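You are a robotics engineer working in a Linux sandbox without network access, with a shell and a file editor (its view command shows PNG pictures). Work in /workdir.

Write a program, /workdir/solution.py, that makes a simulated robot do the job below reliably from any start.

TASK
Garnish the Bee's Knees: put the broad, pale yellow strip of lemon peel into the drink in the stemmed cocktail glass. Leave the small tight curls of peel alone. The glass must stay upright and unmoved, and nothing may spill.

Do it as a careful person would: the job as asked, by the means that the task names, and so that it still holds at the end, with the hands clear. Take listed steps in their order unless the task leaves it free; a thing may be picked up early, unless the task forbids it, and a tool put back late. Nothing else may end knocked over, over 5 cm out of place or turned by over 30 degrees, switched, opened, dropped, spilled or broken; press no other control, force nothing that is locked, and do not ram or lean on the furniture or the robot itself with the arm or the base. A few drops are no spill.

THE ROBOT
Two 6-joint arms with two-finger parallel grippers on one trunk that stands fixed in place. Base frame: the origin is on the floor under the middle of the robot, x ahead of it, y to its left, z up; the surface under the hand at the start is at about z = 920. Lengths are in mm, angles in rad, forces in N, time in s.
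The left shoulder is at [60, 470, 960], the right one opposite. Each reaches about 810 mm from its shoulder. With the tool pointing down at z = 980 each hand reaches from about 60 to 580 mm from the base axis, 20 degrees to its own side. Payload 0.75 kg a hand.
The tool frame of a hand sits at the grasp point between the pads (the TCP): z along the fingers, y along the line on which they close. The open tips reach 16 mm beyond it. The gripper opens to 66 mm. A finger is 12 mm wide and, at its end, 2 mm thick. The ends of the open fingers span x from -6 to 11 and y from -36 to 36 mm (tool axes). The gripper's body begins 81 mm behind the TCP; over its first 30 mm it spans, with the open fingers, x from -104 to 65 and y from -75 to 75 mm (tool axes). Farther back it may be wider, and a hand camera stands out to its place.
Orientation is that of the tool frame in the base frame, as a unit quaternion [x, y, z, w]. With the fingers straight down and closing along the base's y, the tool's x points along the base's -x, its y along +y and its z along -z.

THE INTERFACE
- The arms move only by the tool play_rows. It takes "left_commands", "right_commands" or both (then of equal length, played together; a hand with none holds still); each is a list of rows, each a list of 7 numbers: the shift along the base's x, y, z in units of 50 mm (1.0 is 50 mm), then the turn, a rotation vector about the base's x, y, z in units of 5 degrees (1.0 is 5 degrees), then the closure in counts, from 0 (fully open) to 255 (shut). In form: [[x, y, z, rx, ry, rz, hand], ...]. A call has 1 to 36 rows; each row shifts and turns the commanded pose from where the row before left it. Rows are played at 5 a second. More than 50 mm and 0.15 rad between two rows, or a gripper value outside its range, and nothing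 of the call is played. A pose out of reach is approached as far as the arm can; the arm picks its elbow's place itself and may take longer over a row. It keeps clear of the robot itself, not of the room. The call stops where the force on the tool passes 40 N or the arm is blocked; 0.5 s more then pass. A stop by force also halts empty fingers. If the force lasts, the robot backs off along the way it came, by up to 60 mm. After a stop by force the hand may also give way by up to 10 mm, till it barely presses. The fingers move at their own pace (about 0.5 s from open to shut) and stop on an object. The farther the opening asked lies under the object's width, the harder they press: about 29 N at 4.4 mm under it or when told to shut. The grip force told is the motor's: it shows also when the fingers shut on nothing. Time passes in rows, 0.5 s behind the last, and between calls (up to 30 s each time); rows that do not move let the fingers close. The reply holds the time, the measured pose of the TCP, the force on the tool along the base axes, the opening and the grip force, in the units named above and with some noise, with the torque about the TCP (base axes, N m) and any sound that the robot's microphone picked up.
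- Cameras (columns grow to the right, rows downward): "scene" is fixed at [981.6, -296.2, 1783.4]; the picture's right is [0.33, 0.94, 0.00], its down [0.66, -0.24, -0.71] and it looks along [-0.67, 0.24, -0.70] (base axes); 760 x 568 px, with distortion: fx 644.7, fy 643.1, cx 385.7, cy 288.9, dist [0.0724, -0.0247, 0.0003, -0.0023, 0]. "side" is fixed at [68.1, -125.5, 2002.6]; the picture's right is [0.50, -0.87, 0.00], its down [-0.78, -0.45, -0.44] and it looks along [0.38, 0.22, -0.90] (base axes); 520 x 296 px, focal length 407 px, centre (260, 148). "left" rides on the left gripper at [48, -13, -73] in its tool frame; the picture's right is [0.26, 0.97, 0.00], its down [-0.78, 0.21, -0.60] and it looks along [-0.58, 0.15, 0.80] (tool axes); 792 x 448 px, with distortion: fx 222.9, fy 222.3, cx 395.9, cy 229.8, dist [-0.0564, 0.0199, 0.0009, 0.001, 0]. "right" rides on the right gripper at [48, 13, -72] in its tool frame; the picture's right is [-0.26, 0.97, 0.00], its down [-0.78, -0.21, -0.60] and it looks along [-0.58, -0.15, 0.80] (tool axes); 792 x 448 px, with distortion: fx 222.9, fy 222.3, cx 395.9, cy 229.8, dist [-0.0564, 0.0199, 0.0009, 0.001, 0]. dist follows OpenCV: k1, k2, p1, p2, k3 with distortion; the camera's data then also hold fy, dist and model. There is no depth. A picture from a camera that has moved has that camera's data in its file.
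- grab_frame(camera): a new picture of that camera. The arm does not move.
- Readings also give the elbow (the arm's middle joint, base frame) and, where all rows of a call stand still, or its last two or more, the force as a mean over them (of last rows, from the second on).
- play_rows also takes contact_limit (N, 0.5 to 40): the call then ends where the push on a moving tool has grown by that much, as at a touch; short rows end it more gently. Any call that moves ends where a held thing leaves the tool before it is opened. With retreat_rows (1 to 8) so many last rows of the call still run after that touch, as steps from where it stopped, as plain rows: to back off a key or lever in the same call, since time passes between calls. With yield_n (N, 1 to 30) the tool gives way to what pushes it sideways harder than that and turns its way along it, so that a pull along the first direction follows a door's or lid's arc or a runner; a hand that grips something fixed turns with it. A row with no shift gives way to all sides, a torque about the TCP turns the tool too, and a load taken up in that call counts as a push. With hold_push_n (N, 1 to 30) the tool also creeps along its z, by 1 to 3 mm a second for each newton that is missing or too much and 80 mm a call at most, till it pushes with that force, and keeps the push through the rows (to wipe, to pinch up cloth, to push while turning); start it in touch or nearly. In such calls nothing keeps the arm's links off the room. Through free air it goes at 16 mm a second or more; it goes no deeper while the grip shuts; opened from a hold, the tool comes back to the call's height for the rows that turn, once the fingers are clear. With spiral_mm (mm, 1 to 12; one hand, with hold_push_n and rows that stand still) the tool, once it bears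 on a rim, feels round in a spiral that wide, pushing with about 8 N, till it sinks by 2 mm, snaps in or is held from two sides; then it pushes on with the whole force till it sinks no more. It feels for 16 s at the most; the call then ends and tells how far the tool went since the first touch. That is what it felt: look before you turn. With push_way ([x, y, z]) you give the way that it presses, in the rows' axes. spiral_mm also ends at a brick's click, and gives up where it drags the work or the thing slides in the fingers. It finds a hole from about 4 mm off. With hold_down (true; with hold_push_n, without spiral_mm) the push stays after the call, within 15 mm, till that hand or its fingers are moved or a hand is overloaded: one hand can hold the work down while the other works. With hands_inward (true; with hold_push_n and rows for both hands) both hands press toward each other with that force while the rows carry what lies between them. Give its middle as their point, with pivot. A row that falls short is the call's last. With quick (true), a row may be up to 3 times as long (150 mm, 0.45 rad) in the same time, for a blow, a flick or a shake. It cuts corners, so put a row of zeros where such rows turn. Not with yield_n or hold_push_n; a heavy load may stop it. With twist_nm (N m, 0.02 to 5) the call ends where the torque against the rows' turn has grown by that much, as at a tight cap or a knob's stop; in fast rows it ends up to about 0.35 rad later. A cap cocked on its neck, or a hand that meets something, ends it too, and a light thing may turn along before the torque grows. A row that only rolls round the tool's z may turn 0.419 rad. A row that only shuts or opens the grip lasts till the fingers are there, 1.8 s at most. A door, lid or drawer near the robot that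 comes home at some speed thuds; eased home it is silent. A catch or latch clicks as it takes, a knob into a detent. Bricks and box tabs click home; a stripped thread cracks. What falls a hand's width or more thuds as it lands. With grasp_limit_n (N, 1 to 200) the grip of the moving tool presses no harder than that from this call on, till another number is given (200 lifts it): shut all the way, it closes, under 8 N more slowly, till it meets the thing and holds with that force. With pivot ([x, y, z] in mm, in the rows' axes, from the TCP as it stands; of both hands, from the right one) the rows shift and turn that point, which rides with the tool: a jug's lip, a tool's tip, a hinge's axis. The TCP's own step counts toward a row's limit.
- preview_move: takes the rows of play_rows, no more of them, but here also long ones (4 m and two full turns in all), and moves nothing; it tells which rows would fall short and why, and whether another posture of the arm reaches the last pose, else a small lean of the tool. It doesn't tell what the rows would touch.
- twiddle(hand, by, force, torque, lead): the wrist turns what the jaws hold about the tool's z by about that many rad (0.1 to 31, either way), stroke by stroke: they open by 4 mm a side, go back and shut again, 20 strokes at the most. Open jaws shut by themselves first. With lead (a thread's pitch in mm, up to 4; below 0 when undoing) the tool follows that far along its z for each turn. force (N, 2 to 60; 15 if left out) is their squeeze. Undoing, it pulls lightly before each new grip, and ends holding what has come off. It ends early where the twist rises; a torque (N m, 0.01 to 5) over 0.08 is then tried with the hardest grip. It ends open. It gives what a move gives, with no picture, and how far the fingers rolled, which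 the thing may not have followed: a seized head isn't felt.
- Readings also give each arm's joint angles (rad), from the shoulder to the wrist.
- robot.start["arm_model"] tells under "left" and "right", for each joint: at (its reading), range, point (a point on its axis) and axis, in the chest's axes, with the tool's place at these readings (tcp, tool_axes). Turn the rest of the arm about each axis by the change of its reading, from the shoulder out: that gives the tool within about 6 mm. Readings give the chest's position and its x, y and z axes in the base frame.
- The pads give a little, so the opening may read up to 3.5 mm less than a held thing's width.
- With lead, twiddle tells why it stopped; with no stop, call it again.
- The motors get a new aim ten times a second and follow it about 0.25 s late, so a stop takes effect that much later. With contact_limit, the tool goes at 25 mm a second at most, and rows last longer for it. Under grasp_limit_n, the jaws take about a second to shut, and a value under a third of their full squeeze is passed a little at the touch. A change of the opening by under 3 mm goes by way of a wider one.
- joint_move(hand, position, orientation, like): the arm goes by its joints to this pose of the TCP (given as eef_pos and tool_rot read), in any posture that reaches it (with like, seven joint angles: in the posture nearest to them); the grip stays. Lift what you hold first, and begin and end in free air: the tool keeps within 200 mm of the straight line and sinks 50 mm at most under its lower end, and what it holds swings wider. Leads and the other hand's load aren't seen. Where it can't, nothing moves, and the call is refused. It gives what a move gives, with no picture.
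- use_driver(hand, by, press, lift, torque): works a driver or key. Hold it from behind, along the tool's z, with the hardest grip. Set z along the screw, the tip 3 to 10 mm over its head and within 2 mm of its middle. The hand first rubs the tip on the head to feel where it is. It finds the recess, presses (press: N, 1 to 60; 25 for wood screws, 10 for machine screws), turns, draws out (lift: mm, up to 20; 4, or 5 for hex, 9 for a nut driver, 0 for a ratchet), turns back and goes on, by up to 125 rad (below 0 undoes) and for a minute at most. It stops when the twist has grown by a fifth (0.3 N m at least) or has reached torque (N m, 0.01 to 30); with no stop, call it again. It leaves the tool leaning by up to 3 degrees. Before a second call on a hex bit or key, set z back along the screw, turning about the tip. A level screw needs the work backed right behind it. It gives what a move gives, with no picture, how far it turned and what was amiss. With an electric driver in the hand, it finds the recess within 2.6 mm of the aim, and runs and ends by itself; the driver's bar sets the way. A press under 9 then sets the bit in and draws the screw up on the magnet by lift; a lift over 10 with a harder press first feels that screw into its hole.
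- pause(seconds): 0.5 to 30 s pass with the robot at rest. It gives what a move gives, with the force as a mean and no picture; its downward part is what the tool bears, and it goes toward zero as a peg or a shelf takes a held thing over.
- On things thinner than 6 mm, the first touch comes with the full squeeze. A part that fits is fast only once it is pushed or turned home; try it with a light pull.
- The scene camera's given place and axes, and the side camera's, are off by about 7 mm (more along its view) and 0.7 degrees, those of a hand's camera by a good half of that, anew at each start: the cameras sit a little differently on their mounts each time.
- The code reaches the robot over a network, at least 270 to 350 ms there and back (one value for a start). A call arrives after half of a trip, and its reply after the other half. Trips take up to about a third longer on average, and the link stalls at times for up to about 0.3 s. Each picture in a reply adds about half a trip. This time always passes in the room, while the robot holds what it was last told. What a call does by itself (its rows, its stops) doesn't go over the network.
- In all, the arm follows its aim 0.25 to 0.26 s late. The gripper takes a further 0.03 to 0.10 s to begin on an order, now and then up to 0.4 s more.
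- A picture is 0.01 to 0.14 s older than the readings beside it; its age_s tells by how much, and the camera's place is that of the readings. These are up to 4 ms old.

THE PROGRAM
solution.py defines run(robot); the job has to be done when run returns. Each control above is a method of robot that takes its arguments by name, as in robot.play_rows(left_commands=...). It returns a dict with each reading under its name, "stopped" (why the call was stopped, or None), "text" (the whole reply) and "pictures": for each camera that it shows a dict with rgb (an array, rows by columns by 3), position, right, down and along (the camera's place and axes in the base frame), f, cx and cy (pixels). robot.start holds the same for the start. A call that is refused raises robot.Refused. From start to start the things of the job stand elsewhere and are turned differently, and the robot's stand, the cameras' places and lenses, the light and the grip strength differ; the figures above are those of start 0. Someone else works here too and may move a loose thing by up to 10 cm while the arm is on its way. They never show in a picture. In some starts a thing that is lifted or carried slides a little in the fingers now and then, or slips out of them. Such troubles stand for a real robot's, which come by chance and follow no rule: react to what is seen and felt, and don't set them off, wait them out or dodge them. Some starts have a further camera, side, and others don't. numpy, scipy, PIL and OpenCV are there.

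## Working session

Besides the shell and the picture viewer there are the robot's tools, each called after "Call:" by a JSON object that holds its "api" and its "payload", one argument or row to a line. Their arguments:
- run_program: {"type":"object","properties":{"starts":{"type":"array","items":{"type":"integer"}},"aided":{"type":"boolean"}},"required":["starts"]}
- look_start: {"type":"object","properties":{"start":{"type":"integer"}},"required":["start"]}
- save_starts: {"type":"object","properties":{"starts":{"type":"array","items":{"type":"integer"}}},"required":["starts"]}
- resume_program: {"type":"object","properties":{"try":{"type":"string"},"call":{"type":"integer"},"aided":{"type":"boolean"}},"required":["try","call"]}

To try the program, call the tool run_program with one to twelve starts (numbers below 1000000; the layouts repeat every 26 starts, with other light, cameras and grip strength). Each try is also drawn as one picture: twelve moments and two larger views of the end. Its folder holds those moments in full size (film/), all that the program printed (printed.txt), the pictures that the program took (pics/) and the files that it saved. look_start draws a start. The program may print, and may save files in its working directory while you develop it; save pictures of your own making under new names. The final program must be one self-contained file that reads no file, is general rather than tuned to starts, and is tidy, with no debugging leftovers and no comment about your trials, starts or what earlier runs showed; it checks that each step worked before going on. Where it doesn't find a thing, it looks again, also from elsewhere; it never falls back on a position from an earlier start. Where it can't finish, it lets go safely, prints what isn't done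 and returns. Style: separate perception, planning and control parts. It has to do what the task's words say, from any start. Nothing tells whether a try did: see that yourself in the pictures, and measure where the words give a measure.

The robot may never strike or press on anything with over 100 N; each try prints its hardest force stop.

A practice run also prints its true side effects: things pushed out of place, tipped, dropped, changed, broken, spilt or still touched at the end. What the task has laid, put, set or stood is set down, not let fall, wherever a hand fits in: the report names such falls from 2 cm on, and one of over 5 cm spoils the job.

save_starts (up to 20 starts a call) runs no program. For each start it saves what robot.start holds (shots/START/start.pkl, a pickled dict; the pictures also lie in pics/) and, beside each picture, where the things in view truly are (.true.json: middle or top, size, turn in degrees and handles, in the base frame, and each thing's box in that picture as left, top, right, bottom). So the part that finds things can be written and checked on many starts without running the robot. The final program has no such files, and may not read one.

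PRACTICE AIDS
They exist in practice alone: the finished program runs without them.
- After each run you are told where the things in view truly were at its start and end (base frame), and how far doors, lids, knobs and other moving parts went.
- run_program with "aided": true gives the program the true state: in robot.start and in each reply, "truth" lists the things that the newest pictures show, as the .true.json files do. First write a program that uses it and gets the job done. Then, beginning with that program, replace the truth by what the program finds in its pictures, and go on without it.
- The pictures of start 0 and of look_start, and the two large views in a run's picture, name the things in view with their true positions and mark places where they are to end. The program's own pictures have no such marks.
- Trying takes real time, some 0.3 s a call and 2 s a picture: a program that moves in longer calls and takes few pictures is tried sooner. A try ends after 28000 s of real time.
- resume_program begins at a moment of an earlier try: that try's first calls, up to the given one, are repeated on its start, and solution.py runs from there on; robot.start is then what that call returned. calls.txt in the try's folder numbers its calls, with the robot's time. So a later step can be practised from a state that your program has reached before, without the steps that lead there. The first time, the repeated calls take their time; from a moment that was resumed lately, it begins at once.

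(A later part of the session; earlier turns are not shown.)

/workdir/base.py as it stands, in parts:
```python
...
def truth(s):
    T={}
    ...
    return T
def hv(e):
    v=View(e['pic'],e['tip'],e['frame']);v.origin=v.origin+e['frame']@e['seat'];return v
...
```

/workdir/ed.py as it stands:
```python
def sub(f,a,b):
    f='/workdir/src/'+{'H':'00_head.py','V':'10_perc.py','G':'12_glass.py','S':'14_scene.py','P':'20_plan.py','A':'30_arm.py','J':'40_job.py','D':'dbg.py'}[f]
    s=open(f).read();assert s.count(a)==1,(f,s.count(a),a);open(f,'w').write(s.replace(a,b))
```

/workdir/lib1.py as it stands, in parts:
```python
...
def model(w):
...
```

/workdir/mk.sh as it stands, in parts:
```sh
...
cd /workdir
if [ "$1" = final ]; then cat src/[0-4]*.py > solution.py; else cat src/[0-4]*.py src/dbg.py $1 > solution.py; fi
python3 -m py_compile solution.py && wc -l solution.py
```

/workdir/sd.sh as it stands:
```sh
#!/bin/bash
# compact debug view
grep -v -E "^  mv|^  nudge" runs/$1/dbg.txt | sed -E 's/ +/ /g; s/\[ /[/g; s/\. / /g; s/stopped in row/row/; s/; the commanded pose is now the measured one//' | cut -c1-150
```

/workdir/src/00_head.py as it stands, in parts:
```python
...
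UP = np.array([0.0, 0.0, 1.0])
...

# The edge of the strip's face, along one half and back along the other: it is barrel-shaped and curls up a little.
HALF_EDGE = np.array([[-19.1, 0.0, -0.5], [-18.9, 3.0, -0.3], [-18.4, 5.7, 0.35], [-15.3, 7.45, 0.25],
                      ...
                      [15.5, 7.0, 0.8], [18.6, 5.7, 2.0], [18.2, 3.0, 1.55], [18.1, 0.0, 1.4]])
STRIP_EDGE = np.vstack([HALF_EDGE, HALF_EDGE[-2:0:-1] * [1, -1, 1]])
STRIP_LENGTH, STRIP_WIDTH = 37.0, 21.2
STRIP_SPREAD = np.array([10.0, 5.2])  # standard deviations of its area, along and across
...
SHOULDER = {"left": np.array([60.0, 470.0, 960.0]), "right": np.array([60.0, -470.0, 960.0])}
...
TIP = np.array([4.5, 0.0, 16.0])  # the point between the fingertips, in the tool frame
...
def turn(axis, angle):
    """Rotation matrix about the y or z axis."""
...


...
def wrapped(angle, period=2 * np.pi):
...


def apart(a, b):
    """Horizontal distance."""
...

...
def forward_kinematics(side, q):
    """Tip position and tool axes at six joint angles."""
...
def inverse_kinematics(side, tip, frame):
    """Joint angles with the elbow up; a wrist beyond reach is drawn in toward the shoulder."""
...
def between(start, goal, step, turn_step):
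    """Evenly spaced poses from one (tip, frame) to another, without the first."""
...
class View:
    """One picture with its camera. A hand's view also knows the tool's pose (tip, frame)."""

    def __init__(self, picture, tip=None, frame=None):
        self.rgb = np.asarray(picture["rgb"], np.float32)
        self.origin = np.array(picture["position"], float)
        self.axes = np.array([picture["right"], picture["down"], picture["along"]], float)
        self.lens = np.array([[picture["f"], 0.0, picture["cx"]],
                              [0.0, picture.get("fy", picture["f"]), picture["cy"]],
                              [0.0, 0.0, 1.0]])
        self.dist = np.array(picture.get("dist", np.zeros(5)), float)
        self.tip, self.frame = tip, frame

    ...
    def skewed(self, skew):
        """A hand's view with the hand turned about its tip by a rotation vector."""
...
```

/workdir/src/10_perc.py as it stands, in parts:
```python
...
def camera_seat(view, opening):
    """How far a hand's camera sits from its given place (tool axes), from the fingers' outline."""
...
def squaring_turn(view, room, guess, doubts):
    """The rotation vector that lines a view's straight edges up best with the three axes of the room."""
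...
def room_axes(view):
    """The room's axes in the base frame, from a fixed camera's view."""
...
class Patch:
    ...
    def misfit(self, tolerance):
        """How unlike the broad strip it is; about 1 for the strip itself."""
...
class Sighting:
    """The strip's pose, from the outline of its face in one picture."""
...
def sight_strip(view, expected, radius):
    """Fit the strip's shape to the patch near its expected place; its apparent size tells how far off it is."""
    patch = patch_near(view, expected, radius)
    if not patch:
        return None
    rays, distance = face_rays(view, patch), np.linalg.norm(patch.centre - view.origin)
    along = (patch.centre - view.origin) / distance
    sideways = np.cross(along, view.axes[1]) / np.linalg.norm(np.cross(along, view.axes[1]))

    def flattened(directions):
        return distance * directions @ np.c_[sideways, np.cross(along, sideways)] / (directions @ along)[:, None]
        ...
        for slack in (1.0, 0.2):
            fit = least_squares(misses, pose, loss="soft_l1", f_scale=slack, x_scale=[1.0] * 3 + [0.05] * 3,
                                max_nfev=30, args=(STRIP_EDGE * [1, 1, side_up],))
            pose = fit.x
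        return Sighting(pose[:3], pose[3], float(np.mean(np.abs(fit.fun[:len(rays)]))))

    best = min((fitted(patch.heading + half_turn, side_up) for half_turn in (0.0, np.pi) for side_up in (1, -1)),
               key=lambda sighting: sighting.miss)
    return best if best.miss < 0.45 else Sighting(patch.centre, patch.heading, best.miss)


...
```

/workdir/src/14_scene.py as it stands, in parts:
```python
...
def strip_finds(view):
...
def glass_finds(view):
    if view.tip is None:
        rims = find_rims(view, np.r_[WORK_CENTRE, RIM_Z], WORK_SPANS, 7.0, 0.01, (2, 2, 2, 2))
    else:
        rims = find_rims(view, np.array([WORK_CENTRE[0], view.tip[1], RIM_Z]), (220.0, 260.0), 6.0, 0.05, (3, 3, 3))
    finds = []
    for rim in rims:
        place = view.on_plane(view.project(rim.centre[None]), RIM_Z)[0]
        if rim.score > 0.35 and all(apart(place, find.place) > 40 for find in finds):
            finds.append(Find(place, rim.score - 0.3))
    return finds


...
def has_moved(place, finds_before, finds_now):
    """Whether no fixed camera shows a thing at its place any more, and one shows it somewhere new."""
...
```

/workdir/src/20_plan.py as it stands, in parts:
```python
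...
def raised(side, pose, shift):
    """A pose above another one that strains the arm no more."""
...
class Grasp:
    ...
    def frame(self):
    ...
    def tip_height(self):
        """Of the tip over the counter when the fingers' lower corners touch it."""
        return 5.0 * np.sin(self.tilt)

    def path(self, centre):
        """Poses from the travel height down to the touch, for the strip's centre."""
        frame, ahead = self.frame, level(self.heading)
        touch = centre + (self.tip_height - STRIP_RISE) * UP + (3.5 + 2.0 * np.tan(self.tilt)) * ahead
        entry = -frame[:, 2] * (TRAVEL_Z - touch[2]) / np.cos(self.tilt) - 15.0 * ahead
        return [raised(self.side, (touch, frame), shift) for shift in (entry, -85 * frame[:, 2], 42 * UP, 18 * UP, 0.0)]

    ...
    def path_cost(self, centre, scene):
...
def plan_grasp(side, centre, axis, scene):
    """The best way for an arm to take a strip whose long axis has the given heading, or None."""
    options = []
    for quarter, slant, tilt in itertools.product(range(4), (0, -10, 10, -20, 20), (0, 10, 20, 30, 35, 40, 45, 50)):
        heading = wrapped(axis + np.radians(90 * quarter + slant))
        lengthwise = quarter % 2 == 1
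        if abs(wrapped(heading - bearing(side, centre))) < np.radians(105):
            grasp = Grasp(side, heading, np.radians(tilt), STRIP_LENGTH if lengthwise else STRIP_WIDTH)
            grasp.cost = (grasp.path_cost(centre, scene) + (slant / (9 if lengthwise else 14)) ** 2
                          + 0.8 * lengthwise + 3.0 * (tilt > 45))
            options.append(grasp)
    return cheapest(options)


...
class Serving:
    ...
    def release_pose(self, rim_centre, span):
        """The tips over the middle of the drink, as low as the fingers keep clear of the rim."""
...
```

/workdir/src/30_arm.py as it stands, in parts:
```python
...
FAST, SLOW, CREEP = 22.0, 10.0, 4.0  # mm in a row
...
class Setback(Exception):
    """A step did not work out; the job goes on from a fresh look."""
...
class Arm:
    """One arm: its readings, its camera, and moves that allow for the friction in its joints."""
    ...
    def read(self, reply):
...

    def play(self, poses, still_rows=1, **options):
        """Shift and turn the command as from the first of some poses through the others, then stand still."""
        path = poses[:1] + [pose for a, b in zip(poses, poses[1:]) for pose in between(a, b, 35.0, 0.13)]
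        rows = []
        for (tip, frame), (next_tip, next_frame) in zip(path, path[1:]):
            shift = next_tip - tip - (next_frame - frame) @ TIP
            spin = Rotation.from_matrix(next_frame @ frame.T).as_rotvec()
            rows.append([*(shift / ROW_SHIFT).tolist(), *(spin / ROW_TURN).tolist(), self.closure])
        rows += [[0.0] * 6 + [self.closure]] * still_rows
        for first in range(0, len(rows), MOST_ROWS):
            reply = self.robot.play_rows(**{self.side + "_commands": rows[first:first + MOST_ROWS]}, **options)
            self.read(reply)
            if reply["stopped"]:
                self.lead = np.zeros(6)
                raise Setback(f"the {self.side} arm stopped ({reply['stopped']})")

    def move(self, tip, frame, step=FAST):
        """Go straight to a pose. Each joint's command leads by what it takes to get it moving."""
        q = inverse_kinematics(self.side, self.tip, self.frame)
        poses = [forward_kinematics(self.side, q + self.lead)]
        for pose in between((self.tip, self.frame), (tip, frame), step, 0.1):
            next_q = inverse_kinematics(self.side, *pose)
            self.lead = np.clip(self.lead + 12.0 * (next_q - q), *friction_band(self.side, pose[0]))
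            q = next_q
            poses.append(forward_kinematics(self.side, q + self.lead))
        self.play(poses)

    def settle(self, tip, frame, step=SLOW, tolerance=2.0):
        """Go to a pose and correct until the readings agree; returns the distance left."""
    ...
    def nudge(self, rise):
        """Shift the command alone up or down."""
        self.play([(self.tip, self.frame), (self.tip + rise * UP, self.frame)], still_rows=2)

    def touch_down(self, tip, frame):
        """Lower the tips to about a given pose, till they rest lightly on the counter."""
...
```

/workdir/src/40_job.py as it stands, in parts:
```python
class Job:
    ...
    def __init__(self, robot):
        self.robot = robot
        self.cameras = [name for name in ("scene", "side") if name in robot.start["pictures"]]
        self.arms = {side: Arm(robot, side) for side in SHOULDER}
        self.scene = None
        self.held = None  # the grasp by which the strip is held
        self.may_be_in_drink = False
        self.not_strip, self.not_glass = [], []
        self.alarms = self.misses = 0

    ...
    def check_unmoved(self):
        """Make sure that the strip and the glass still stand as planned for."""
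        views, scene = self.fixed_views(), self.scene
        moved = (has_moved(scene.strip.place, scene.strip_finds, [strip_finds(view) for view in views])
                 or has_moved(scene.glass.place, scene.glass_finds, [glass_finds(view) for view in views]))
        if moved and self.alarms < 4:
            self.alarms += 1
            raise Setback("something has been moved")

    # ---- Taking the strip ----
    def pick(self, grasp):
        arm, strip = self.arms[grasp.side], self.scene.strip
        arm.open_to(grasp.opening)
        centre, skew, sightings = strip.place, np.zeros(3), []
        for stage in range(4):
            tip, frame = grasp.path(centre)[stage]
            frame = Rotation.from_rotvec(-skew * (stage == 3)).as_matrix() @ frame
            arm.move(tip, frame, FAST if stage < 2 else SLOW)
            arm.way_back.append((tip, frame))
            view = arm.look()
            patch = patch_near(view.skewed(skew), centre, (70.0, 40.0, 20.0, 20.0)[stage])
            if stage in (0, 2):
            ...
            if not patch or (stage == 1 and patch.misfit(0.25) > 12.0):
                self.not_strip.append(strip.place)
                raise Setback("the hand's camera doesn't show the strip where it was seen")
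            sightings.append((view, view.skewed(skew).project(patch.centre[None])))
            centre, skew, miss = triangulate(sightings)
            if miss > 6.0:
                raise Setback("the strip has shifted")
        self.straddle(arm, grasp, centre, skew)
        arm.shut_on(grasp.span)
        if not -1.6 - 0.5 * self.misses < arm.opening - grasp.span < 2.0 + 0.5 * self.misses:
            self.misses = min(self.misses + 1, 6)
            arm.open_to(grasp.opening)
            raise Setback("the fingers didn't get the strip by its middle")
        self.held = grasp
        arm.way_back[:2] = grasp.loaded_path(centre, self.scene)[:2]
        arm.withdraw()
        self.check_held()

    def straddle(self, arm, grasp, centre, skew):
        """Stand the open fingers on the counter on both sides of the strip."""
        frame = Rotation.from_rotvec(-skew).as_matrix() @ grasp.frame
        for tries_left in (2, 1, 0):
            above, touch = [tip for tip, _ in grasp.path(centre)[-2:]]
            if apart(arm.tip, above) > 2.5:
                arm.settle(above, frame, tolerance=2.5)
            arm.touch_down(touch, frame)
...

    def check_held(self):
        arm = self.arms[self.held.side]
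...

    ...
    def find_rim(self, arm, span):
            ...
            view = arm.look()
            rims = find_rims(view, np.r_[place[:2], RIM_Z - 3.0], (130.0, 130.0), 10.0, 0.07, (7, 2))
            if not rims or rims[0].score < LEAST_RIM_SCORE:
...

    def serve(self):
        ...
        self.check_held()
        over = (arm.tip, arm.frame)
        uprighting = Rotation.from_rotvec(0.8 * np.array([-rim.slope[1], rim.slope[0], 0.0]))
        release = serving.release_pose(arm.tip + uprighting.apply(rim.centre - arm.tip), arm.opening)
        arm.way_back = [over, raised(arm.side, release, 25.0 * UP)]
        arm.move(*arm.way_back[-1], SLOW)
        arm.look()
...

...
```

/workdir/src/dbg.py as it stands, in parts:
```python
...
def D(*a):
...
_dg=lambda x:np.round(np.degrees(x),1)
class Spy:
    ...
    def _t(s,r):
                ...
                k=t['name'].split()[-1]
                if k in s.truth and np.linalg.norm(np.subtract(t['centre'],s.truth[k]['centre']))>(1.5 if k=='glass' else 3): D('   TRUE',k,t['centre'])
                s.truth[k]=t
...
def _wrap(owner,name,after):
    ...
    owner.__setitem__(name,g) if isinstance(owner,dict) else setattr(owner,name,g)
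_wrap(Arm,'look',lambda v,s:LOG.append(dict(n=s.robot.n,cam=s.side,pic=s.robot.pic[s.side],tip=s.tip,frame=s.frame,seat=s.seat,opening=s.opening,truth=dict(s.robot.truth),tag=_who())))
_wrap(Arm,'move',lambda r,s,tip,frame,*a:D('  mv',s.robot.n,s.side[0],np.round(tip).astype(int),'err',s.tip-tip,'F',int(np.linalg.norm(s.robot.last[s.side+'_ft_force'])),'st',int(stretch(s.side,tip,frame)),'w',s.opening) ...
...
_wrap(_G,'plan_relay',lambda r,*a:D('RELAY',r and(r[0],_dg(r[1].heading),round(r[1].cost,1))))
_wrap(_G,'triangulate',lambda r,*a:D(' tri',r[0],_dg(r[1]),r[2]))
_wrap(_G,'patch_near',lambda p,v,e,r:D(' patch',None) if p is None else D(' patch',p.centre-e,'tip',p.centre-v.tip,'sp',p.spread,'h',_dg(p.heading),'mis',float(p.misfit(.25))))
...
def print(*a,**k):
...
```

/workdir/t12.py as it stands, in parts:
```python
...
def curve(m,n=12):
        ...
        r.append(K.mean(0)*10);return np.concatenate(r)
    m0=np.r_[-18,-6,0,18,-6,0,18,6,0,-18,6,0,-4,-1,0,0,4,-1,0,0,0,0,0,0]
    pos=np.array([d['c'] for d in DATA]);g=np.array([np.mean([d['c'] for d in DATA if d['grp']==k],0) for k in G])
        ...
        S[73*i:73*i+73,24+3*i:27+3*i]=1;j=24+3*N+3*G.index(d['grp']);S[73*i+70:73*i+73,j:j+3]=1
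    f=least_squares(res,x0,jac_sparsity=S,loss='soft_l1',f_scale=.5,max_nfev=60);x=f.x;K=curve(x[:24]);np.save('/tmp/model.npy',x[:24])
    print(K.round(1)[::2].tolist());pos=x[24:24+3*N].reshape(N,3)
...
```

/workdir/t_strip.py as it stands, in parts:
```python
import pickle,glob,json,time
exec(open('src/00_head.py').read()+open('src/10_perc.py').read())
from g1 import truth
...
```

```bash
cd /workdir && python3 - <<'E'
s=open('t12.py').read()
s=s.replace("f=least_squares(res,x0,jac_sparsity=S,loss='soft_l1',f_scale=.5,max_nfev=60)","from scipy.optimize._numdiff import approx_derivative as ad,group_columns as gc;SP=(S.tocsr(),gc(S.tocsr()));f=least_squares(res,x0,jac=lambda x:ad(res,x,method='2-point',abs_step=1e-4,sparsity=SP).toarray(),loss='soft_l1',f_scale=.3,max_nfev=40)")
s=s.replace("m0=np.r_[-18,-6,0,18,-6,0,18,6,0,-18,6,0,","m0=np.r_[-18,-6,0,18,-6,2,18,6,2,-18,6,0,")
open('t12.py','w').write(s)
E
python3 t12.py | tail -n +2; python3 - <<'E'
from t12 import *
K=curve(np.load('/tmp/model.npy'));print(K.mean(0).round(2))
H=(K[:13]*[1,-1,1]+K[28:15:-1])/2;print(H.round(2).tolist());print(K[[13,14,15,29,30,31]].round(2).tolist())
E
```

```text
007_start0 24 t20 rel -2 roll -0.6 [ 1.3 -0.8  2.6] rms 0.09
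008_start8 24 t45 rel 91 roll 0.1 [-8.3 -1.1  0.9] rms 0.08
008_start8 30 t45 rel 91 roll -0.0 [-5.9  0.3  0.1] rms 0.09
008_start8 61 t45 rel 91 roll 0.1 [-5.  -0.6  1. ] rms 0.08
008_start8 97 t45 rel -12 roll 0.1 [-6.2  1.1  1. ] rms 0.07
013_start2 24 t40 rel 88 roll -2.3 [-6.8 -1.9 -1.7] rms 0.32
013_start2 31 t41 rel 88 roll -2.0 [ 0.6  0.1 -1.6] rms 0.11
013_start2 62 t45 rel 90 roll -1.4 [-5.8  0.6 -1.3] rms 0.08
013_start2 69 t44 rel 90 roll -1.4 [-0.2  0.5 -1.3] rms 0.09
013_start2 99 t45 rel 89 roll -1.8 [-7.2 -0.7 -1.9] rms 0.32
013_start2 107 t45 rel 90 roll -2.1 [ 1.  -0.6 -2.1] rms 0.09
013_start12 24 t20 rel 178 roll -0.6 [-7.9 -2.   2.4] rms 0.12
013_start12 69 t30 rel -2 roll -0.5 [-3.9 -0.5  0.9] rms 0.09
011_start3 20 t20 rel -89 roll -0.4 [-3.2 -1.3  2.4] rms 0.07
011_start3 41 t20 rel -90 roll 0.0 [-6.2 -1.2  2.8] rms 0.08
011_start3 181 t39 rel -91 roll -0.1 [-4.6 -1.5  0.9] rms 0.08
011_start3 203 t39 rel -90 roll -0.2 [-6.9 -2.1  1.4] rms 0.07
010_start3 19 t14 rel 180 roll -0.2 [-4.5 -0.1  3.3] rms 0.12
[-0.  0.  0.]
[[-18.61, 5.8, 0.35], [-15.49, 7.58, 0.24], [-12.37, 8.94, 0.03], [-9.26, 9.91, -0.24], [-6.14, 10.52, -0.52], [-3.02, 10.8, -0.77], [0.09, 10.77, -0.95], [3.21, 10.47, -1.01], [6.33, 9.92, -0.91], [9.45, 9.16, -0.6], [12.56, 8.2, -0.04], [15.68, 7.08, 0.81], [18.8, 5.83, 2.0]]
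[[18.44, -2.91, 1.53], [18.31, 0.0, 1.36], [18.43, 2.92, 1.51], [-19.17, 2.89, -0.3], [-19.34, -0.01, -0.54], [-19.14, -2.91, -0.34]]
```

```bash
cd /workdir && python3 - <<'E'
from ed import *
s=open('src/00_head.py').read()
a=s.index("# The edge of the strip's face");b=s.index('STRIP_EDGE =')
s=s[:a]+'''# The edge of the strip's face from its widest point: it is barrel-shaped, and one end curls up a little.
HALF_EDGE = np.array([[-17.7, 0.0, -0.55], [-17.55, 2.9, -0.3], [-17.0, 5.8, 0.35], [-13.9, 7.6, 0.25],
                      [-10.8, 8.95, 0.05], [-7.65, 9.9, -0.25], [-4.55, 10.5, -0.5], [-1.4, 10.8, -0.75],
                      [1.7, 10.8, -0.95], [4.8, 10.45, -1.0], [7.95, 9.9, -0.9], [11.05, 9.15, -0.6],
                      [14.15, 8.2, -0.05], [17.3, 7.1, 0.8], [20.4, 5.85, 2.0], [20.05, 2.9, 1.5], [19.9, 0.0, 1.35]])
'''+s[b:]
open('src/00_head.py','w').write(s)
sub('H','STRIP_LENGTH, STRIP_WIDTH = 37.0, 21.2','STRIP_LENGTH, STRIP_WIDTH = 37.5, 21.5')
sub('V','''    return best if best.miss < 0.45 else Sighting(patch.centre, patch.heading, best.miss)
''','''    if best.miss < 0.4 and abs(best.centre[2] - expected[2]) < 0.2 * distance:
        return best
    return Sighting(patch.centre, patch.heading, np.inf) if patch.misfit(0.25) < 12.0 else None
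''')
sub('V','''    """Fit the strip's shape to the patch near its expected place; its apparent size tells how far off it is."""
''','''    """Fit the strip's shape to the patch near its expected place, so that its size tells its distance.

    A patch that is only roughly like the strip is taken to lie at the expected height. None if there is no such patch.
    """
''')
sub('S','(220.0, 260.0), 6.0, 0.05, (3, 3, 3))','(220.0, 260.0), 6.0, 0.015, (3, 3, 3))')
sub('P','return 5.0 * np.sin(self.tilt)','return 4.9 * np.sin(self.tilt) - 0.6 * np.cos(self.tilt)')
sub('P','(3.5 + 2.0 * np.tan(self.tilt)) * ahead','4.5 * ahead')
sub('P','(0, 10, 20, 30, 35, 40, 45, 50))','(0, 10, 20, 30, 35, 40, 45))')
sub('P','''            grasp.cost = (grasp.path_cost(centre, scene) + (slant / (9 if lengthwise else 14)) ** 2
                          + 0.8 * lengthwise + 3.0 * (tilt > 45))
''','''            grasp.cost = grasp.path_cost(centre, scene) + (slant / (9 if lengthwise else 14)) ** 2 + 0.8 * lengthwise
''')
s=open('src/30_arm.py').read()
a=s.index('    def __init__');b=s.index('    def play')
s=s[:a]+'''    def __init__(self, robot, side, room):
        self.robot, self.side, self.room = robot, side, room
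        self.closure = 0.0
        self.lead = np.zeros(6)
        self.way_back = []
        self.read(robot.start)
        self.skew = np.zeros(3)  # rotation vector from the hand as read to the hand as it is
        self.last_look = (np.zeros(3), np.eye(3))
        picture = robot.start["pictures"].get(side) or self.picture()
        self.seat = camera_seat(View(picture, self.tip, self.read_frame), self.opening)

    def read(self, reply):
        self.read_frame = Rotation.from_quat(reply[self.side + "_tool_rot"]).as_matrix()
        self.tip = np.array(reply[self.side + "_eef_pos"], float) + self.read_frame @ TIP
        self.opening = float(reply[self.side + "_width"])

    @property
    def pose(self):
        return self.tip, Rotation.from_rotvec(self.skew).as_matrix() @ self.read_frame

    def picture(self):
        self.play([])
        return self.robot.grab_frame(camera=self.side)["pictures"][self.side]

    def look(self):
        """A new view from the hand, whose true attitude is measured anew in it."""
        view = View(self.picture(), self.tip, self.read_frame)
        view.origin = view.origin + self.read_frame @ self.seat
        change = np.linalg.norm(view.tip - self.last_look[0]) / 300 + np.linalg.norm(view.frame - self.last_look[1])
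        self.skew = squaring_turn(view, self.room, self.skew, np.full(3, 0.005 + 0.05 * min(change, 1.0)))
        self.last_look = (view.tip, view.frame)
        return view.skewed(self.skew)

'''+s[b:]
open('src/30_arm.py','w').write(s)
sub('A','''        q = inverse_kinematics(self.side, self.tip, self.frame)
        poses = [forward_kinematics(self.side, q + self.lead)]
        for pose in between((self.tip, self.frame), (tip, frame), step, 0.1):
''','''        start, goal = (self.tip, self.read_frame), (tip, Rotation.from_rotvec(-self.skew).as_matrix() @ frame)
        q = inverse_kinematics(self.side, *start)
        poses = [forward_kinematics(self.side, q + self.lead)]
        for pose in between(start, goal, step, 0.1):
''')
sub('A','self.play([(self.tip, self.frame), (self.tip + rise * UP, self.frame)], still_rows=2)','self.play([(self.tip, self.read_frame), (self.tip + rise * UP, self.read_frame)], still_rows=2)')
sub('J','''        self.arms = {side: Arm(robot, side) for side in SHOULDER}
''','''        room = room_axes(View(robot.start["pictures"]["scene"]))
        self.arms = {side: Arm(robot, side, room) for side in SHOULDER}
''')
s=open('src/40_job.py').read()
a=s.index('        centre, skew, sightings');b=s.index('        arm.shut_on')
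s=s[:a]+'''        centre = strip.place
        for stage, doubt in enumerate((70.0, 25.0, 12.0, 12.0)):
            pose = grasp.path(centre)[stage]
            arm.move(*pose, FAST if stage < 2 else SLOW)
            arm.way_back.append(pose)
            seen = sight_strip(arm.look(), centre, 70.0)
            if stage in (0, 2):
                self.check_unmoved()
            if not seen:
                self.not_strip.append(strip.place)
                raise Setback("the hand's camera doesn't show the strip where it was seen")
            if apart(seen.centre, centre) > doubt or abs(wrapped(seen.heading - strip.heading, np.pi)) > 0.3:
                self.raise_alarm("the strip doesn't lie as planned for")
            centre = seen.centre
        self.straddle(arm, grasp, centre)
'''+s[b:]
a=s.index('    def straddle');b=s.index('    def check_held')
s=s[:a]+'''    def straddle(self, arm, grasp, centre):
        """Stand the open fingers on the counter on both sides of the strip."""
        for leeway in (1.0, 1.0, 1.3, 1.6):
            above, touch = grasp.path(centre)[-2:]
            if apart(arm.tip, above[0]) > 2.5:
                arm.settle(*above, tolerance=2.5)
            arm.touch_down(*touch)
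            seen = sight_strip(arm.look(), centre + (arm.tip[2] - touch[0][2]) * UP, 25.0)
            if seen:
                centre = seen.centre
                ahead, aside, above_by = turn("z", -grasp.heading) @ (arm.tip - grasp.path(centre)[-1][0])
                if max(abs(ahead) / 2.8, abs(aside) / 5.5, above_by / 2.0) < leeway:
                    return
            arm.move(*raised(arm.side, (arm.tip, grasp.frame), 18.0 * UP), SLOW)
            if not seen:
                break
        raise Setback("the fingers didn't come down round the strip")

'''+s[b:]
open('src/40_job.py','w').write(s)
sub('J','''        moved = (has_moved(scene.strip.place, scene.strip_finds, [strip_finds(view) for view in views])
                 or has_moved(scene.glass.place, scene.glass_finds, [glass_finds(view) for view in views]))
        if moved and self.alarms < 4:
            self.alarms += 1
            raise Setback("something has been moved")
''','''        if has_moved(scene.strip.place, scene.strip_finds, [strip_finds(view) for view in views]):
            self.raise_alarm("the strip has been moved")
        if has_moved(scene.glass.place, scene.glass_finds, [glass_finds(view) for view in views]):
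            self.raise_alarm("the glass has been moved")

    def raise_alarm(self, reason):
        """Have the grasp planned anew, unless that has happened so often that the views just disagree."""
        self.alarms += 1
        if self.alarms <= 5:
            raise Setback(reason)
''')
sub('J','(130.0, 130.0), 10.0, 0.07, (7, 2))','(130.0, 130.0), 10.0, 0.015, (6, 2))')
sub('J','''        over = (arm.tip, arm.frame)
        uprighting = Rotation.from_rotvec(0.8 * np.array([-rim.slope[1], rim.slope[0], 0.0]))
        release = serving.release_pose(arm.tip + uprighting.apply(rim.centre - arm.tip), arm.opening)
        arm.way_back = [over, raised(arm.side, release, 25.0 * UP)]
''','''        release = serving.release_pose(rim.centre, arm.opening)
        arm.way_back = [arm.pose, raised(arm.side, release, 25.0 * UP)]
''')
sub('D',"tip=s.tip,frame=s.frame,seat=s.seat","tip=s.tip,frame=s.read_frame,skew=s.skew,seat=s.seat")
s=open('src/dbg.py').read()
a=s.index("_wrap(_G,'triangulate'");b=s.index('_fr=Job')
s=s[:a]+'''def _loc(v,c):
    y=v.frame[:,1];return turn('z',np.pi/2-np.arctan2(y[1],y[0]))@(c-v.tip)
_wrap(_G,'sight_strip',lambda p,v,e,r:D(' see',None) if p is None else D(' see' if r>30 else ' DOWN',p.centre-e,'tip',_loc(v,p.centre),'roll',_dg(v.frame[2,1]),'h',int(_dg(p.heading)),'%.2f'%p.miss))
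'''+s[b:]
s=s.replace("D('   TRUE',k,t['centre'])","D('   TRUE',s.n,k,t['centre']) if k=='glass' or t['centre'][2]<926 or s.truth[k]['centre'][2]-t['centre'][2]>25 and t['centre'][2]<1010 else 0")
open('src/dbg.py','w').write(s)
E
sed -i 's/^def hv(e):$/def hv(e):/' base.py; ./mk.sh; python3 t7.py | head -13
```

```text
1334 solution.py
0 l h-100 t20 w22 c1.0 st500 gl59 cl0.0 | l h0 t45 c0.5 st558 dz-4 0.3
1 l h-79 t20 w22 c0.9 st499 gl47 cl0.2 | l h0 t48 c0.6 st556 dz-4 0.3
2 l h-41 t45 w38 c11.5 st521 gl271 cl3.9 | r h0 t48 c0.8 st558 dz-3 | relay [420.  30.] l h-66 t45 w38 c1.0 st446 gl243 cl0.0 2.4
3 r h90 t45 w38 c4.1 st556 gl156 cl2.1 | r h0 t40 c0.2 st552 dz-4 0.4
4 r h24 t45 w22 c5.3 st583 gl92 cl2.8 | r h0 t38 c0.1 st549 dz-4 0.3
5 l h-43 t20 w22 c0.0 st463 gl49 cl0.0 | l h0 t28 c0.0 st508 dz-4 0.4
6 l h-99 t35 w22 c0.6 st431 gl32 cl0.0 | l h0 t28 c0.0 st518 dz-4 0.3
7 l h31 t35 w22 c0.9 st445 gl32 cl0.2 | l h0 t32 c0.0 st541 dz-4 0.3
8 r h38 t45 w38 c3.4 st574 gl198 cl0.0 | r h0 t50 c1.3 st564 dz-2 0.4
9 l h-9 t30 w38 c2.1 st489 gl110 cl0.0 | l h0 t53 c1.2 st569 dz-1 0.3
10 l h-66 t30 w22 c1.4 st439 gl24 cl0.2 | l h0 t28 c0.0 st510 dz-4 0.3
11 l h-85 t30 w22 c0.2 st419 gl39 cl0.0 | l h0 t30 c0.0 st543 dz-4 0.4
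12 l h54 t20 w22 c6.8 st457 gl247 cl0.0 | r h-15 t50 c1.2 st565 dz-4 | relay [390.  60.] l h-81 t20 w22 c0.8 st499 gl129 cl0.0 1.5
```

Call:
{"api": "run_program", "payload": {
  "starts": [2,6,8],
  "aided": true
}}

```text
start 2: the program ran to its end; ended at 182 s after 96 calls; force stops 0; side effects: none; picture: runs/014_start2/film.png
truly, at the start (base frame, mm): broad lemon twist middle [633.0, 182.0, 924.0], turned 48.0 degrees; cocktail glass middle [651.0, -162.0, 979.0], turned -33.0 degrees; lemon wedge middle [423.0, -598.0, 940.0]; cocktail strainer middle [475.0, 530.0, 925.0], turned 110.0 degrees; lemon half middle [505.0, -555.0, 951.0], turned -90.0 degrees; cutting board middle [480.0, -600.0, 926.0], turned -90.0 degrees; lemon half middle [515.0, -640.0, 951.0], turned -50.0 degrees; lemon twist middle [570.0, -364.0, 932.0], turned -79.0 degrees; jigger middle [615.0, 385.0, 978.0], turned -90.0 degrees; lemon twist middle [586.0, -352.0, 932.0], turned -89.0 degrees; lemon twist middle [602.0, -367.0, 932.0], turned -90.0 degrees; garnish dish middle [601.0, -360.0, 929.0], turned -90.0 degrees; ice cube middle [679.0, 551.0, 962.0], turned -159.0 degrees; bar spoon middle [460.0, 830.0, 924.0], turned -93.0 degrees; ice cube middle [695.0, 518.0, 962.0], turned 93.0 degrees
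truly, at the end (base frame, mm): broad lemon twist middle [651.0, -161.0, 997.0], turned 26.0 degrees; cocktail glass middle [651.0, -162.0, 979.0], turned -33.0 degrees; lemon wedge middle [423.0, -598.0, 940.0]; cocktail strainer middle [475.0, 530.0, 925.0], turned 110.0 degrees; lemon half middle [505.0, -555.0, 951.0], turned -90.0 degrees; cutting board middle [480.0, -600.0, 926.0], turned -90.0 degrees; lemon half middle [515.0, -640.0, 951.0], turned -50.0 degrees; lemon twist middle [570.0, -364.0, 932.0], turned -79.0 degrees; jigger middle [615.0, 385.0, 978.0], turned -90.0 degrees; lemon twist middle [586.0, -352.0, 932.0], turned -89.0 degrees; lemon twist middle [602.0, -367.0, 932.0], turned -90.0 degrees; garnish dish middle [601.0, -360.0, 929.0], turned -90.0 degrees; ice cube middle [679.0, 551.0, 962.0], turned -159.0 degrees; bar spoon middle [460.0, 830.0, 924.0], turned -93.0 degrees; ice cube middle [695.0, 518.0, 962.0], turned 93.0 degrees; ice cube middle [691.0, 581.0, 962.0], turned 139.0 degrees
truly, parts that move: honey syrup bottle stopper turns from 0 (shut) to 180 (open) degrees: -63.8 at the start, -63.8 to -63.8 on the way, -63.8 at the end; honey syrup bottle bail turns from 0 (shut) to 170 (open) degrees: 160.2 at the start, 160.2 to 160.2 on the way, 160.2 at the end; honey syrup bottle lever turns from 0 (shut) to 135 (open) degrees: 25 at the start, 25 to 25 on the way, 25 at the end; lemon juice bottle lever turns from 0 (shut) to 135 (open) degrees: 24.3 at the start, 24.3 to 24.3 on the way, 24.3 at the end; lemon juice bottle bail turns from 0 (shut) to 170 (open) degrees: 168.1 at the start, 168.1 to 168.1 on the way, 168.1 at the end; lemon juice bottle stopper turns from 0 (shut) to 180 (open) degrees: -157.3 at the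 start, -157.3 to -157.3 on the way, -157.3 at the end
Done: the strip of peel is in the drink.

start 6: the program ran to its end; ended at 1114 s after 513 calls; force stops 0; side effects: none; picture: runs/014_start6/film.png
truly, at the start (base frame, mm): broad lemon twist middle [415.0, 218.0, 924.0], turned 81.0 degrees; cocktail glass middle [467.0, 132.0, 979.0], turned 175.0 degrees; lemon wedge middle [423.0, -448.0, 940.0]; cutting board middle [480.0, -450.0, 926.0], turned -90.0 degrees; lemon half middle [505.0, -405.0, 951.0], turned -90.0 degrees; lemon half middle [515.0, -490.0, 951.0], turned -50.0 degrees; lemon twist middle [327.0, -214.0, 932.0], turned -79.0 degrees; lemon twist middle [359.0, -217.0, 932.0], turned -90.0 degrees; lemon twist middle [343.0, -202.0, 932.0], turned -89.0 degrees; garnish dish middle [358.0, -210.0, 929.0], turned -90.0 degrees; coaster middle [410.0, -730.0, 923.0], turned -85.0 degrees; lemon middle [568.0, -244.0, 953.0]; lemon dish middle [553.0, -220.0, 939.0], turned -90.0 degrees; lemon middle [545.0, -195.0, 951.0]; small funnel middle [615.0, -660.0, 964.0], turned -90.0 degrees; lemon reamer middle [678.0, -375.0, 951.0], turned 90.0 degrees
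truly, at the end (base frame, mm): cocktail glass middle [467.0, 132.0, 979.0], turned 175.0 degrees; lemon wedge middle [423.0, -448.0, 940.0]; cutting board middle [480.0, -450.0, 926.0], turned -90.0 degrees; lemon half middle [505.0, -405.0, 951.0], turned -90.0 degrees; lemon half middle [515.0, -490.0, 951.0], turned -50.0 degrees; lemon twist middle [327.0, -214.0, 932.0], turned -79.0 degrees; lemon twist middle [359.0, -217.0, 932.0], turned -90.0 degrees; cocktail strainer middle [475.0, 680.0, 925.0], turned 110.0 degrees; lemon twist middle [343.0, -202.0, 932.0], turned -89.0 degrees; garnish dish middle [358.0, -210.0, 929.0], turned -90.0 degrees; coaster middle [410.0, -730.0, 923.0], turned -85.0 degrees; jigger middle [615.0, 535.0, 978.0], turned -90.0 degrees; lemon middle [568.0, -244.0, 953.0]; lemon dish middle [553.0, -220.0, 939.0], turned -90.0 degrees; lemon middle [545.0, -195.0, 951.0]; small funnel middle [615.0, -660.0, 964.0], turned -90.0 degrees
truly, parts that move: honey syrup bottle stopper turns from 0 (shut) to 180 (open) degrees: -63.8 at the start, -63.8 to -63.8 on the way, -63.8 at the end; honey syrup bottle bail turns from 0 (shut) to 170 (open) degrees: 160.2 at the start, 160.2 to 160.2 on the way, 160.2 at the end; honey syrup bottle lever turns from 0 (shut) to 135 (open) degrees: 25 at the start, 25 to 25 on the way, 25 at the end; lemon juice bottle lever turns from 0 (shut) to 135 (open) degrees: 24.3 at the start, 24.3 to 24.3 on the way, 24.3 at the end; lemon juice bottle bail turns from 0 (shut) to 170 (open) degrees: 168.1 at the start, 168.1 to 168.1 on the way, 168.1 at the end; empty swing-top bottle stopper turns from 0 (shut) to 180 (open) degrees: -0 at the start, -0 to -0 on the way, -0 at the end
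Looking again, as the left arm stopped (stopped in row 12 (left hand): the held thing left the tool; the commanded pose is now the measured one).
Looking again, as the strip is no longer in the fingers.
Looking again, as the strip isn't in the drink.
Looking again, as the hand's camera doesn't show the strip where it was seen.
Looking again, as the strip isn't in the drink.
Looking again, as the strip isn't in the drink.
Looking again, as the strip isn't in the drink.
Looking again, as the strip isn't in the drink.
Looking again, as the strip isn't in the drink.
Looking again, as the strip isn't in the drink.
Looking again, as the strip isn't in the drink.
Looking again, as the strip isn't in the drink.
Looking again, as the strip isn't in the drink.
Looking again, as the strip isn't in the drink.
Looking again, as the strip isn't in the drink.
Looking again, as the strip isn't in the drink.
Looking again, as the strip isn't in the drink.
Looking again, as the strip isn't in the drink.
Looking again, as the strip isn't in the drink.
Looking again, as the strip isn't in the drink.
Not done: the strip of peel was not seen to end in the drink.

start 8: the program ran to its end; ended at 164 s after 85 calls; force stops 0; side effects: none; picture: runs/014_start8/film.png
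truly, at the start (base frame, mm): broad lemon twist middle [447.0, 115.0, 924.0], turned 129.0 degrees; cocktail glass middle [650.0, -129.0, 979.0], turned -17.0 degrees; lemon wedge middle [373.0, -548.0, 940.0]; lemon half middle [455.0, -505.0, 951.0], turned -90.0 degrees; cutting board middle [430.0, -550.0, 926.0], turned -90.0 degrees; cocktail strainer middle [425.0, 580.0, 925.0], turned 110.0 degrees; lemon half middle [465.0, -590.0, 951.0], turned -50.0 degrees; jigger middle [565.0, 435.0, 978.0], turned -90.0 degrees; lemon twist middle [533.0, -314.0, 932.0], turned -79.0 degrees; lemon twist middle [549.0, -302.0, 932.0], turned -89.0 degrees; lemon twist middle [565.0, -317.0, 932.0], turned -90.0 degrees; garnish dish middle [564.0, -310.0, 929.0], turned -90.0 degrees; ice cube middle [629.0, 601.0, 962.0], turned -159.0 degrees; ice cube middle [645.0, 568.0, 962.0], turned 93.0 degrees; shaker lid middle [705.0, 415.0, 1097.0], turned -90.0 degrees; ice cube middle [666.0, 584.0, 984.0], turned 5.0 degrees
truly, at the end (base frame, mm): broad lemon twist middle [653.0, -126.0, 997.0], turned 117.0 degrees; cocktail glass middle [650.0, -129.0, 979.0], turned -17.0 degrees; lemon wedge middle [373.0, -548.0, 940.0]; lemon half middle [455.0, -505.0, 951.0], turned -90.0 degrees; cutting board middle [430.0, -550.0, 926.0], turned -90.0 degrees; cocktail strainer middle [425.0, 580.0, 925.0], turned 110.0 degrees; lemon half middle [465.0, -590.0, 951.0], turned -50.0 degrees; jigger middle [565.0, 435.0, 978.0], turned -90.0 degrees; lemon twist middle [533.0, -314.0, 932.0], turned -79.0 degrees; lemon twist middle [549.0, -302.0, 932.0], turned -89.0 degrees; lemon twist middle [565.0, -317.0, 932.0], turned -90.0 degrees; garnish dish middle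 [564.0, -310.0, 929.0], turned -90.0 degrees; ice cube middle [629.0, 601.0, 962.0], turned -159.0 degrees; ice cube middle [645.0, 568.0, 962.0], turned 93.0 degrees; shaker lid middle [705.0, 415.0, 1097.0], turned -90.0 degrees; ice cube middle [666.0, 584.0, 984.0], turned 5.0 degrees
truly, parts that move: honey syrup bottle lever turns from 0 (shut) to 135 (open) degrees: 25 at the start, 25 to 25 on the way, 25 at the end; honey syrup bottle stopper turns from 0 (shut) to 180 (open) degrees: -63.8 at the start, -63.8 to -63.8 on the way, -63.8 at the end; honey syrup bottle bail turns from 0 (shut) to 170 (open) degrees: 160.2 at the start, 160.2 to 160.2 on the way, 160.2 at the end; lemon juice bottle stopper turns from 0 (shut) to 180 (open) degrees: -157.3 at the start, -157.3 to -157.3 on the way, -157.3 at the end; lemon juice bottle bail turns from 0 (shut) to 170 (open) degrees: 168.1 at the start, 168.1 to 168.1 on the way, 168.1 at the end; lemon juice bottle lever turns from 0 (shut) to 135 (open) degrees: 24.3 at the start, 24.3 to 24.3 on the way, 24.3 at the end
Looking again, as the fingers didn't get the strip by its middle.
Done: the strip of peel is in the drink.
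```

```bash
cd /workdir && ls runs | tail -8 && ./sd.sh 014_start6 | head -120
```

```text
010_start3
011_start3
012_start8
013_start12
013_start2
014_start2
014_start6
014_start8
PICK [423.5 215.8 924 ] 14.7 [474.6 128.8 1038 ] 0.73 left -98.9 35.0 21.5 0.6
 see [-12.4 0.8 -7.1] tip [128.4 -5.4 -170.2] roll 2.0 h 80 0.10
 see [-0.1 1.5 1.8] tip [42.4 -1.7 -68.1] roll -0.2 h 80 0.07
 see [-0.2 0.1 0.6] tip [-4.9 -0.1 -39.6] roll -0.6 h 80 0.06
 see [-0.2 -0 -0.2] tip [-4.1 0.1 -15.8] roll -0.2 h 80 0.05
 touch 22 err [0.4 -0.1 0.9] F [-5.2 3.3 3.3]
 DOWN [-0.3 -1 -1.4] tip [-3.5 -0.6 0.2] roll 0.7 h 80 0.05
 shut 25 21.2
 fingers True
 TRUE 32 twist [982.0, -241.0, 933.0]
 !! 32 ['heard: thud', 'row 12 (left hand): the held thing left the tool']
Looking again, as the left arm stopped (row 12 (left hand): the held thing left the tool).
 TRUE 33 twist [1007.0, -241.0, 924.0]
Looking again, as the strip is no longer in the fingers.
 rim [466.3 132 1036.4] [0.3 -0.2] 0.92 top ['162:0.24', '162:0.23']
 rim [466.1 131.2 1035.6] [0.5 -0.4] 0.98 top ['143:0.29', '151:0.23']
 rim [466.2 131.4 1035.9] [0.4 0.2] 0.98 top ['137:0.26', '112:0.26']
 SERVE tilt 27.5 base drink
 drink 5.0
 drink 5.0
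Looking again, as the strip isn't in the drink.
PICK [579 -259.2 924 ] 4.5 [471.6 128.9 1038 ] 1.16 right -38.9 30.0 21.5 19.3
 see None
Looking again, as the hand's camera doesn't show the strip where it was seen.
 rim [466.3 131.6 1036.5] [0.3 0 ] 0.93 top ['8:0.72', '131:0.21']
 rim [466.1 131.1 1035.6] [0.5 -0.2] 0.98 top ['117:0.23', '115:0.21']
 rim [466.2 131 1035.8] [0.5 -0.2] 0.98 top ['126:0.27', '111:0.24']
 SERVE tilt 27.5 base drink
 drink 6.0
 drink 6.0
Looking again, as the strip isn't in the drink.
 rim [466.3 131.5 1036.3] [0.3 -0.1] 0.92 top ['8:0.73', '131:0.19']
 rim [466.2 131.3 1035.8] [0.6 -0.1] 1.00 top ['116:0.22', '116:0.21']
 rim [466 131.3 1035.6] [0.5 -0.2] 0.97 top ['138:0.26', '138:0.26']
 SERVE tilt 27.5 base drink
 drink 6.0
 drink 6.0
Looking again, as the strip isn't in the drink.
 rim [466.2 131.6 1036.4] [0.2 -0 ] 0.91 top ['7:0.73', '134:0.22']
 rim [466.3 131.3 1035.5] [0.5 -0.3] 0.99 top ['6:0.67', '153:0.30']
 rim [465.9 131.3 1035.9] [0.2 -0.2] 0.98 top ['113:0.25', '111:0.22']
 SERVE tilt 27.5 base drink
 drink 7.0
 drink 7.0
Looking again, as the strip isn't in the drink.
 rim [466.2 131.9 1036.3] [0.2 -0 ] 0.93 top ['176:0.23', '173:0.22']
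 rim [466.3 131.6 1035.7] [0.5 -0.2] 0.99 top ['118:0.20', '117:0.20']
 rim [466 131.1 1035.6] [0.6 -0.2] 0.98 top ['118:0.24', '102:0.23']
 SERVE tilt 27.5 base drink
 drink 7.0
 drink 7.0
Looking again, as the strip isn't in the drink.
 rim [466.3 131.7 1036.3] [0.2 -0 ] 0.92 top ['142:0.23', '136:0.21']
 rim [466.1 131.4 1035.4] [0.5 -0.2] 0.99 top ['122:0.25', '116:0.23']
 rim [466.1 131.1 1035.5] [0.5 -0.3] 0.99 top ['86:0.28', '85:0.26']
 SERVE tilt 27.5 base drink
 drink 4.0
 drink 4.0
Looking again, as the strip isn't in the drink.
 rim [466.3 131.4 1036.1] [0.2 -0.2] 0.93 top ['7:0.74', '163:0.25']
 rim [466.3 131.4 1035.8] [0.5 -0.2] 0.99 top ['121:0.21', '115:0.21']
 rim [466.1 131.3 1035.5] [0.4 -0.2] 0.98 top ['93:0.21', '105:0.17']
 SERVE tilt 27.5 base drink
 drink 2.0
 drink 2.0
Looking again, as the strip isn't in the drink.
 rim [466.4 131.4 1036.3] [0.3 -0.1] 0.93 top ['131:0.21', '133:0.21']
 rim [466.3 131.3 1035.5] [0.4 -0.3] 0.99 top ['144:0.28', '139:0.26']
 rim [466.3 131.3 1035.6] [0.7 -0.2] 0.98 top ['89:0.27', '85:0.26']
 SERVE tilt 27.5 base drink
 drink 6.0
 drink 6.0
Looking again, as the strip isn't in the drink.
 rim [466.4 131.6 1036 ] [0.5 0 ] 0.92 top ['160:0.23', '138:0.23']
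 rim [466.2 131.5 1035.3] [0.7 -0.3] 0.98 top ['145:0.26', '139:0.25']
 rim [466 131.4 1035.5] [0.6 -0.2] 0.97 top ['138:0.26', '123:0.26']
 SERVE tilt 27.5 base drink
 drink 4.0
 drink 4.0
Looking again, as the strip isn't in the drink.
 rim [466.3 131.5 1036.2] [0.4 -0.1] 0.93 top ['5:0.74', '161:0.24']
 rim [466.4 131.3 1035.4] [0.7 -0.3] 0.99 top ['154:0.27', '152:0.26']
 rim [466.1 131.2 1035.7] [0.8 -0.2] 0.97 top ['139:0.26', '111:0.22']
 SERVE tilt 27.5 base drink
 drink 2.0
 drink 2.0
Looking again, as the strip isn't in the drink.
 rim [466.3 131.4 1036.1] [0.3 -0.2] 0.92 top ['7:0.75', '142:0.27']
 rim [466.3 131.4 1035.6] [0.4 -0.2] 0.99 top ['150:0.26', '143:0.25']
 rim [465.8 131.5 1035.6] [0.6 -0.1] 0.99 top ['87:0.28', '88:0.26']
 SERVE tilt 27.5 base drink
 drink 4.0
 drink 4.0
Looking again, as the strip isn't in the drink.
 rim [466 131.8 1036.4] [0.3 -0.2] 0.91 top ['6:0.73', '8:0.72']
 rim [466.1 131.5 1035.2] [0.5 -0.4] 0.99 top ['128:0.26', '116:0.20']
 rim [466 131.3 1035.7] [0.6 -0.2] 0.98 top ['87:0.28', '87:0.28']
 SERVE tilt 27.5 base drink
 drink 6.0
 drink 6.0
Looking again, as the strip isn't in the drink.
 rim [466.2 131.9 1036.5] [0.2 -0 ] 0.92 top ['163:0.26', '172:0.24']
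 rim [466.3 131.4 1035.3] [0.5 -0.4] 0.98 top ['144:0.27', '146:0.26']
 rim [466 131.2 1035.5] [0.6 -0.4] 0.98 top ['86:0.24', '91:0.24']
 SERVE tilt 27.5 base drink
 drink 4.0
 drink 4.0
Looking again, as the strip isn't in the drink.
 rim [466.2 131.8 1036.3] [0.3 -0.1] 0.92 top ['161:0.25', '161:0.24']
 rim [466.4 131.2 1035.5] [0.4 -0.4] 0.99 top ['123:0.24', '114:0.22']
 rim [466.1 131.5 1035.8] [0.7 -0.2] 0.97 top ['140:0.25', '116:0.23']
 SERVE tilt 27.5 base drink
 drink 6.0
 drink 6.0
Looking again, as the strip isn't in the drink.
 rim [466.5 131.7 1036 ] [0.2 -0.2] 0.92 top ['7:0.74', '8:0.73']
 rim [466.2 131.2 1035.4] [0.5 -0.2] 1.00 top ['120:0.23', '116:0.22']
 rim [466 131.1 1035.8] [0.7 -0.2] 0.97 top ['87:0.28', '87:0.28']
 SERVE tilt 27.5 base drink
 drink 6.0
```

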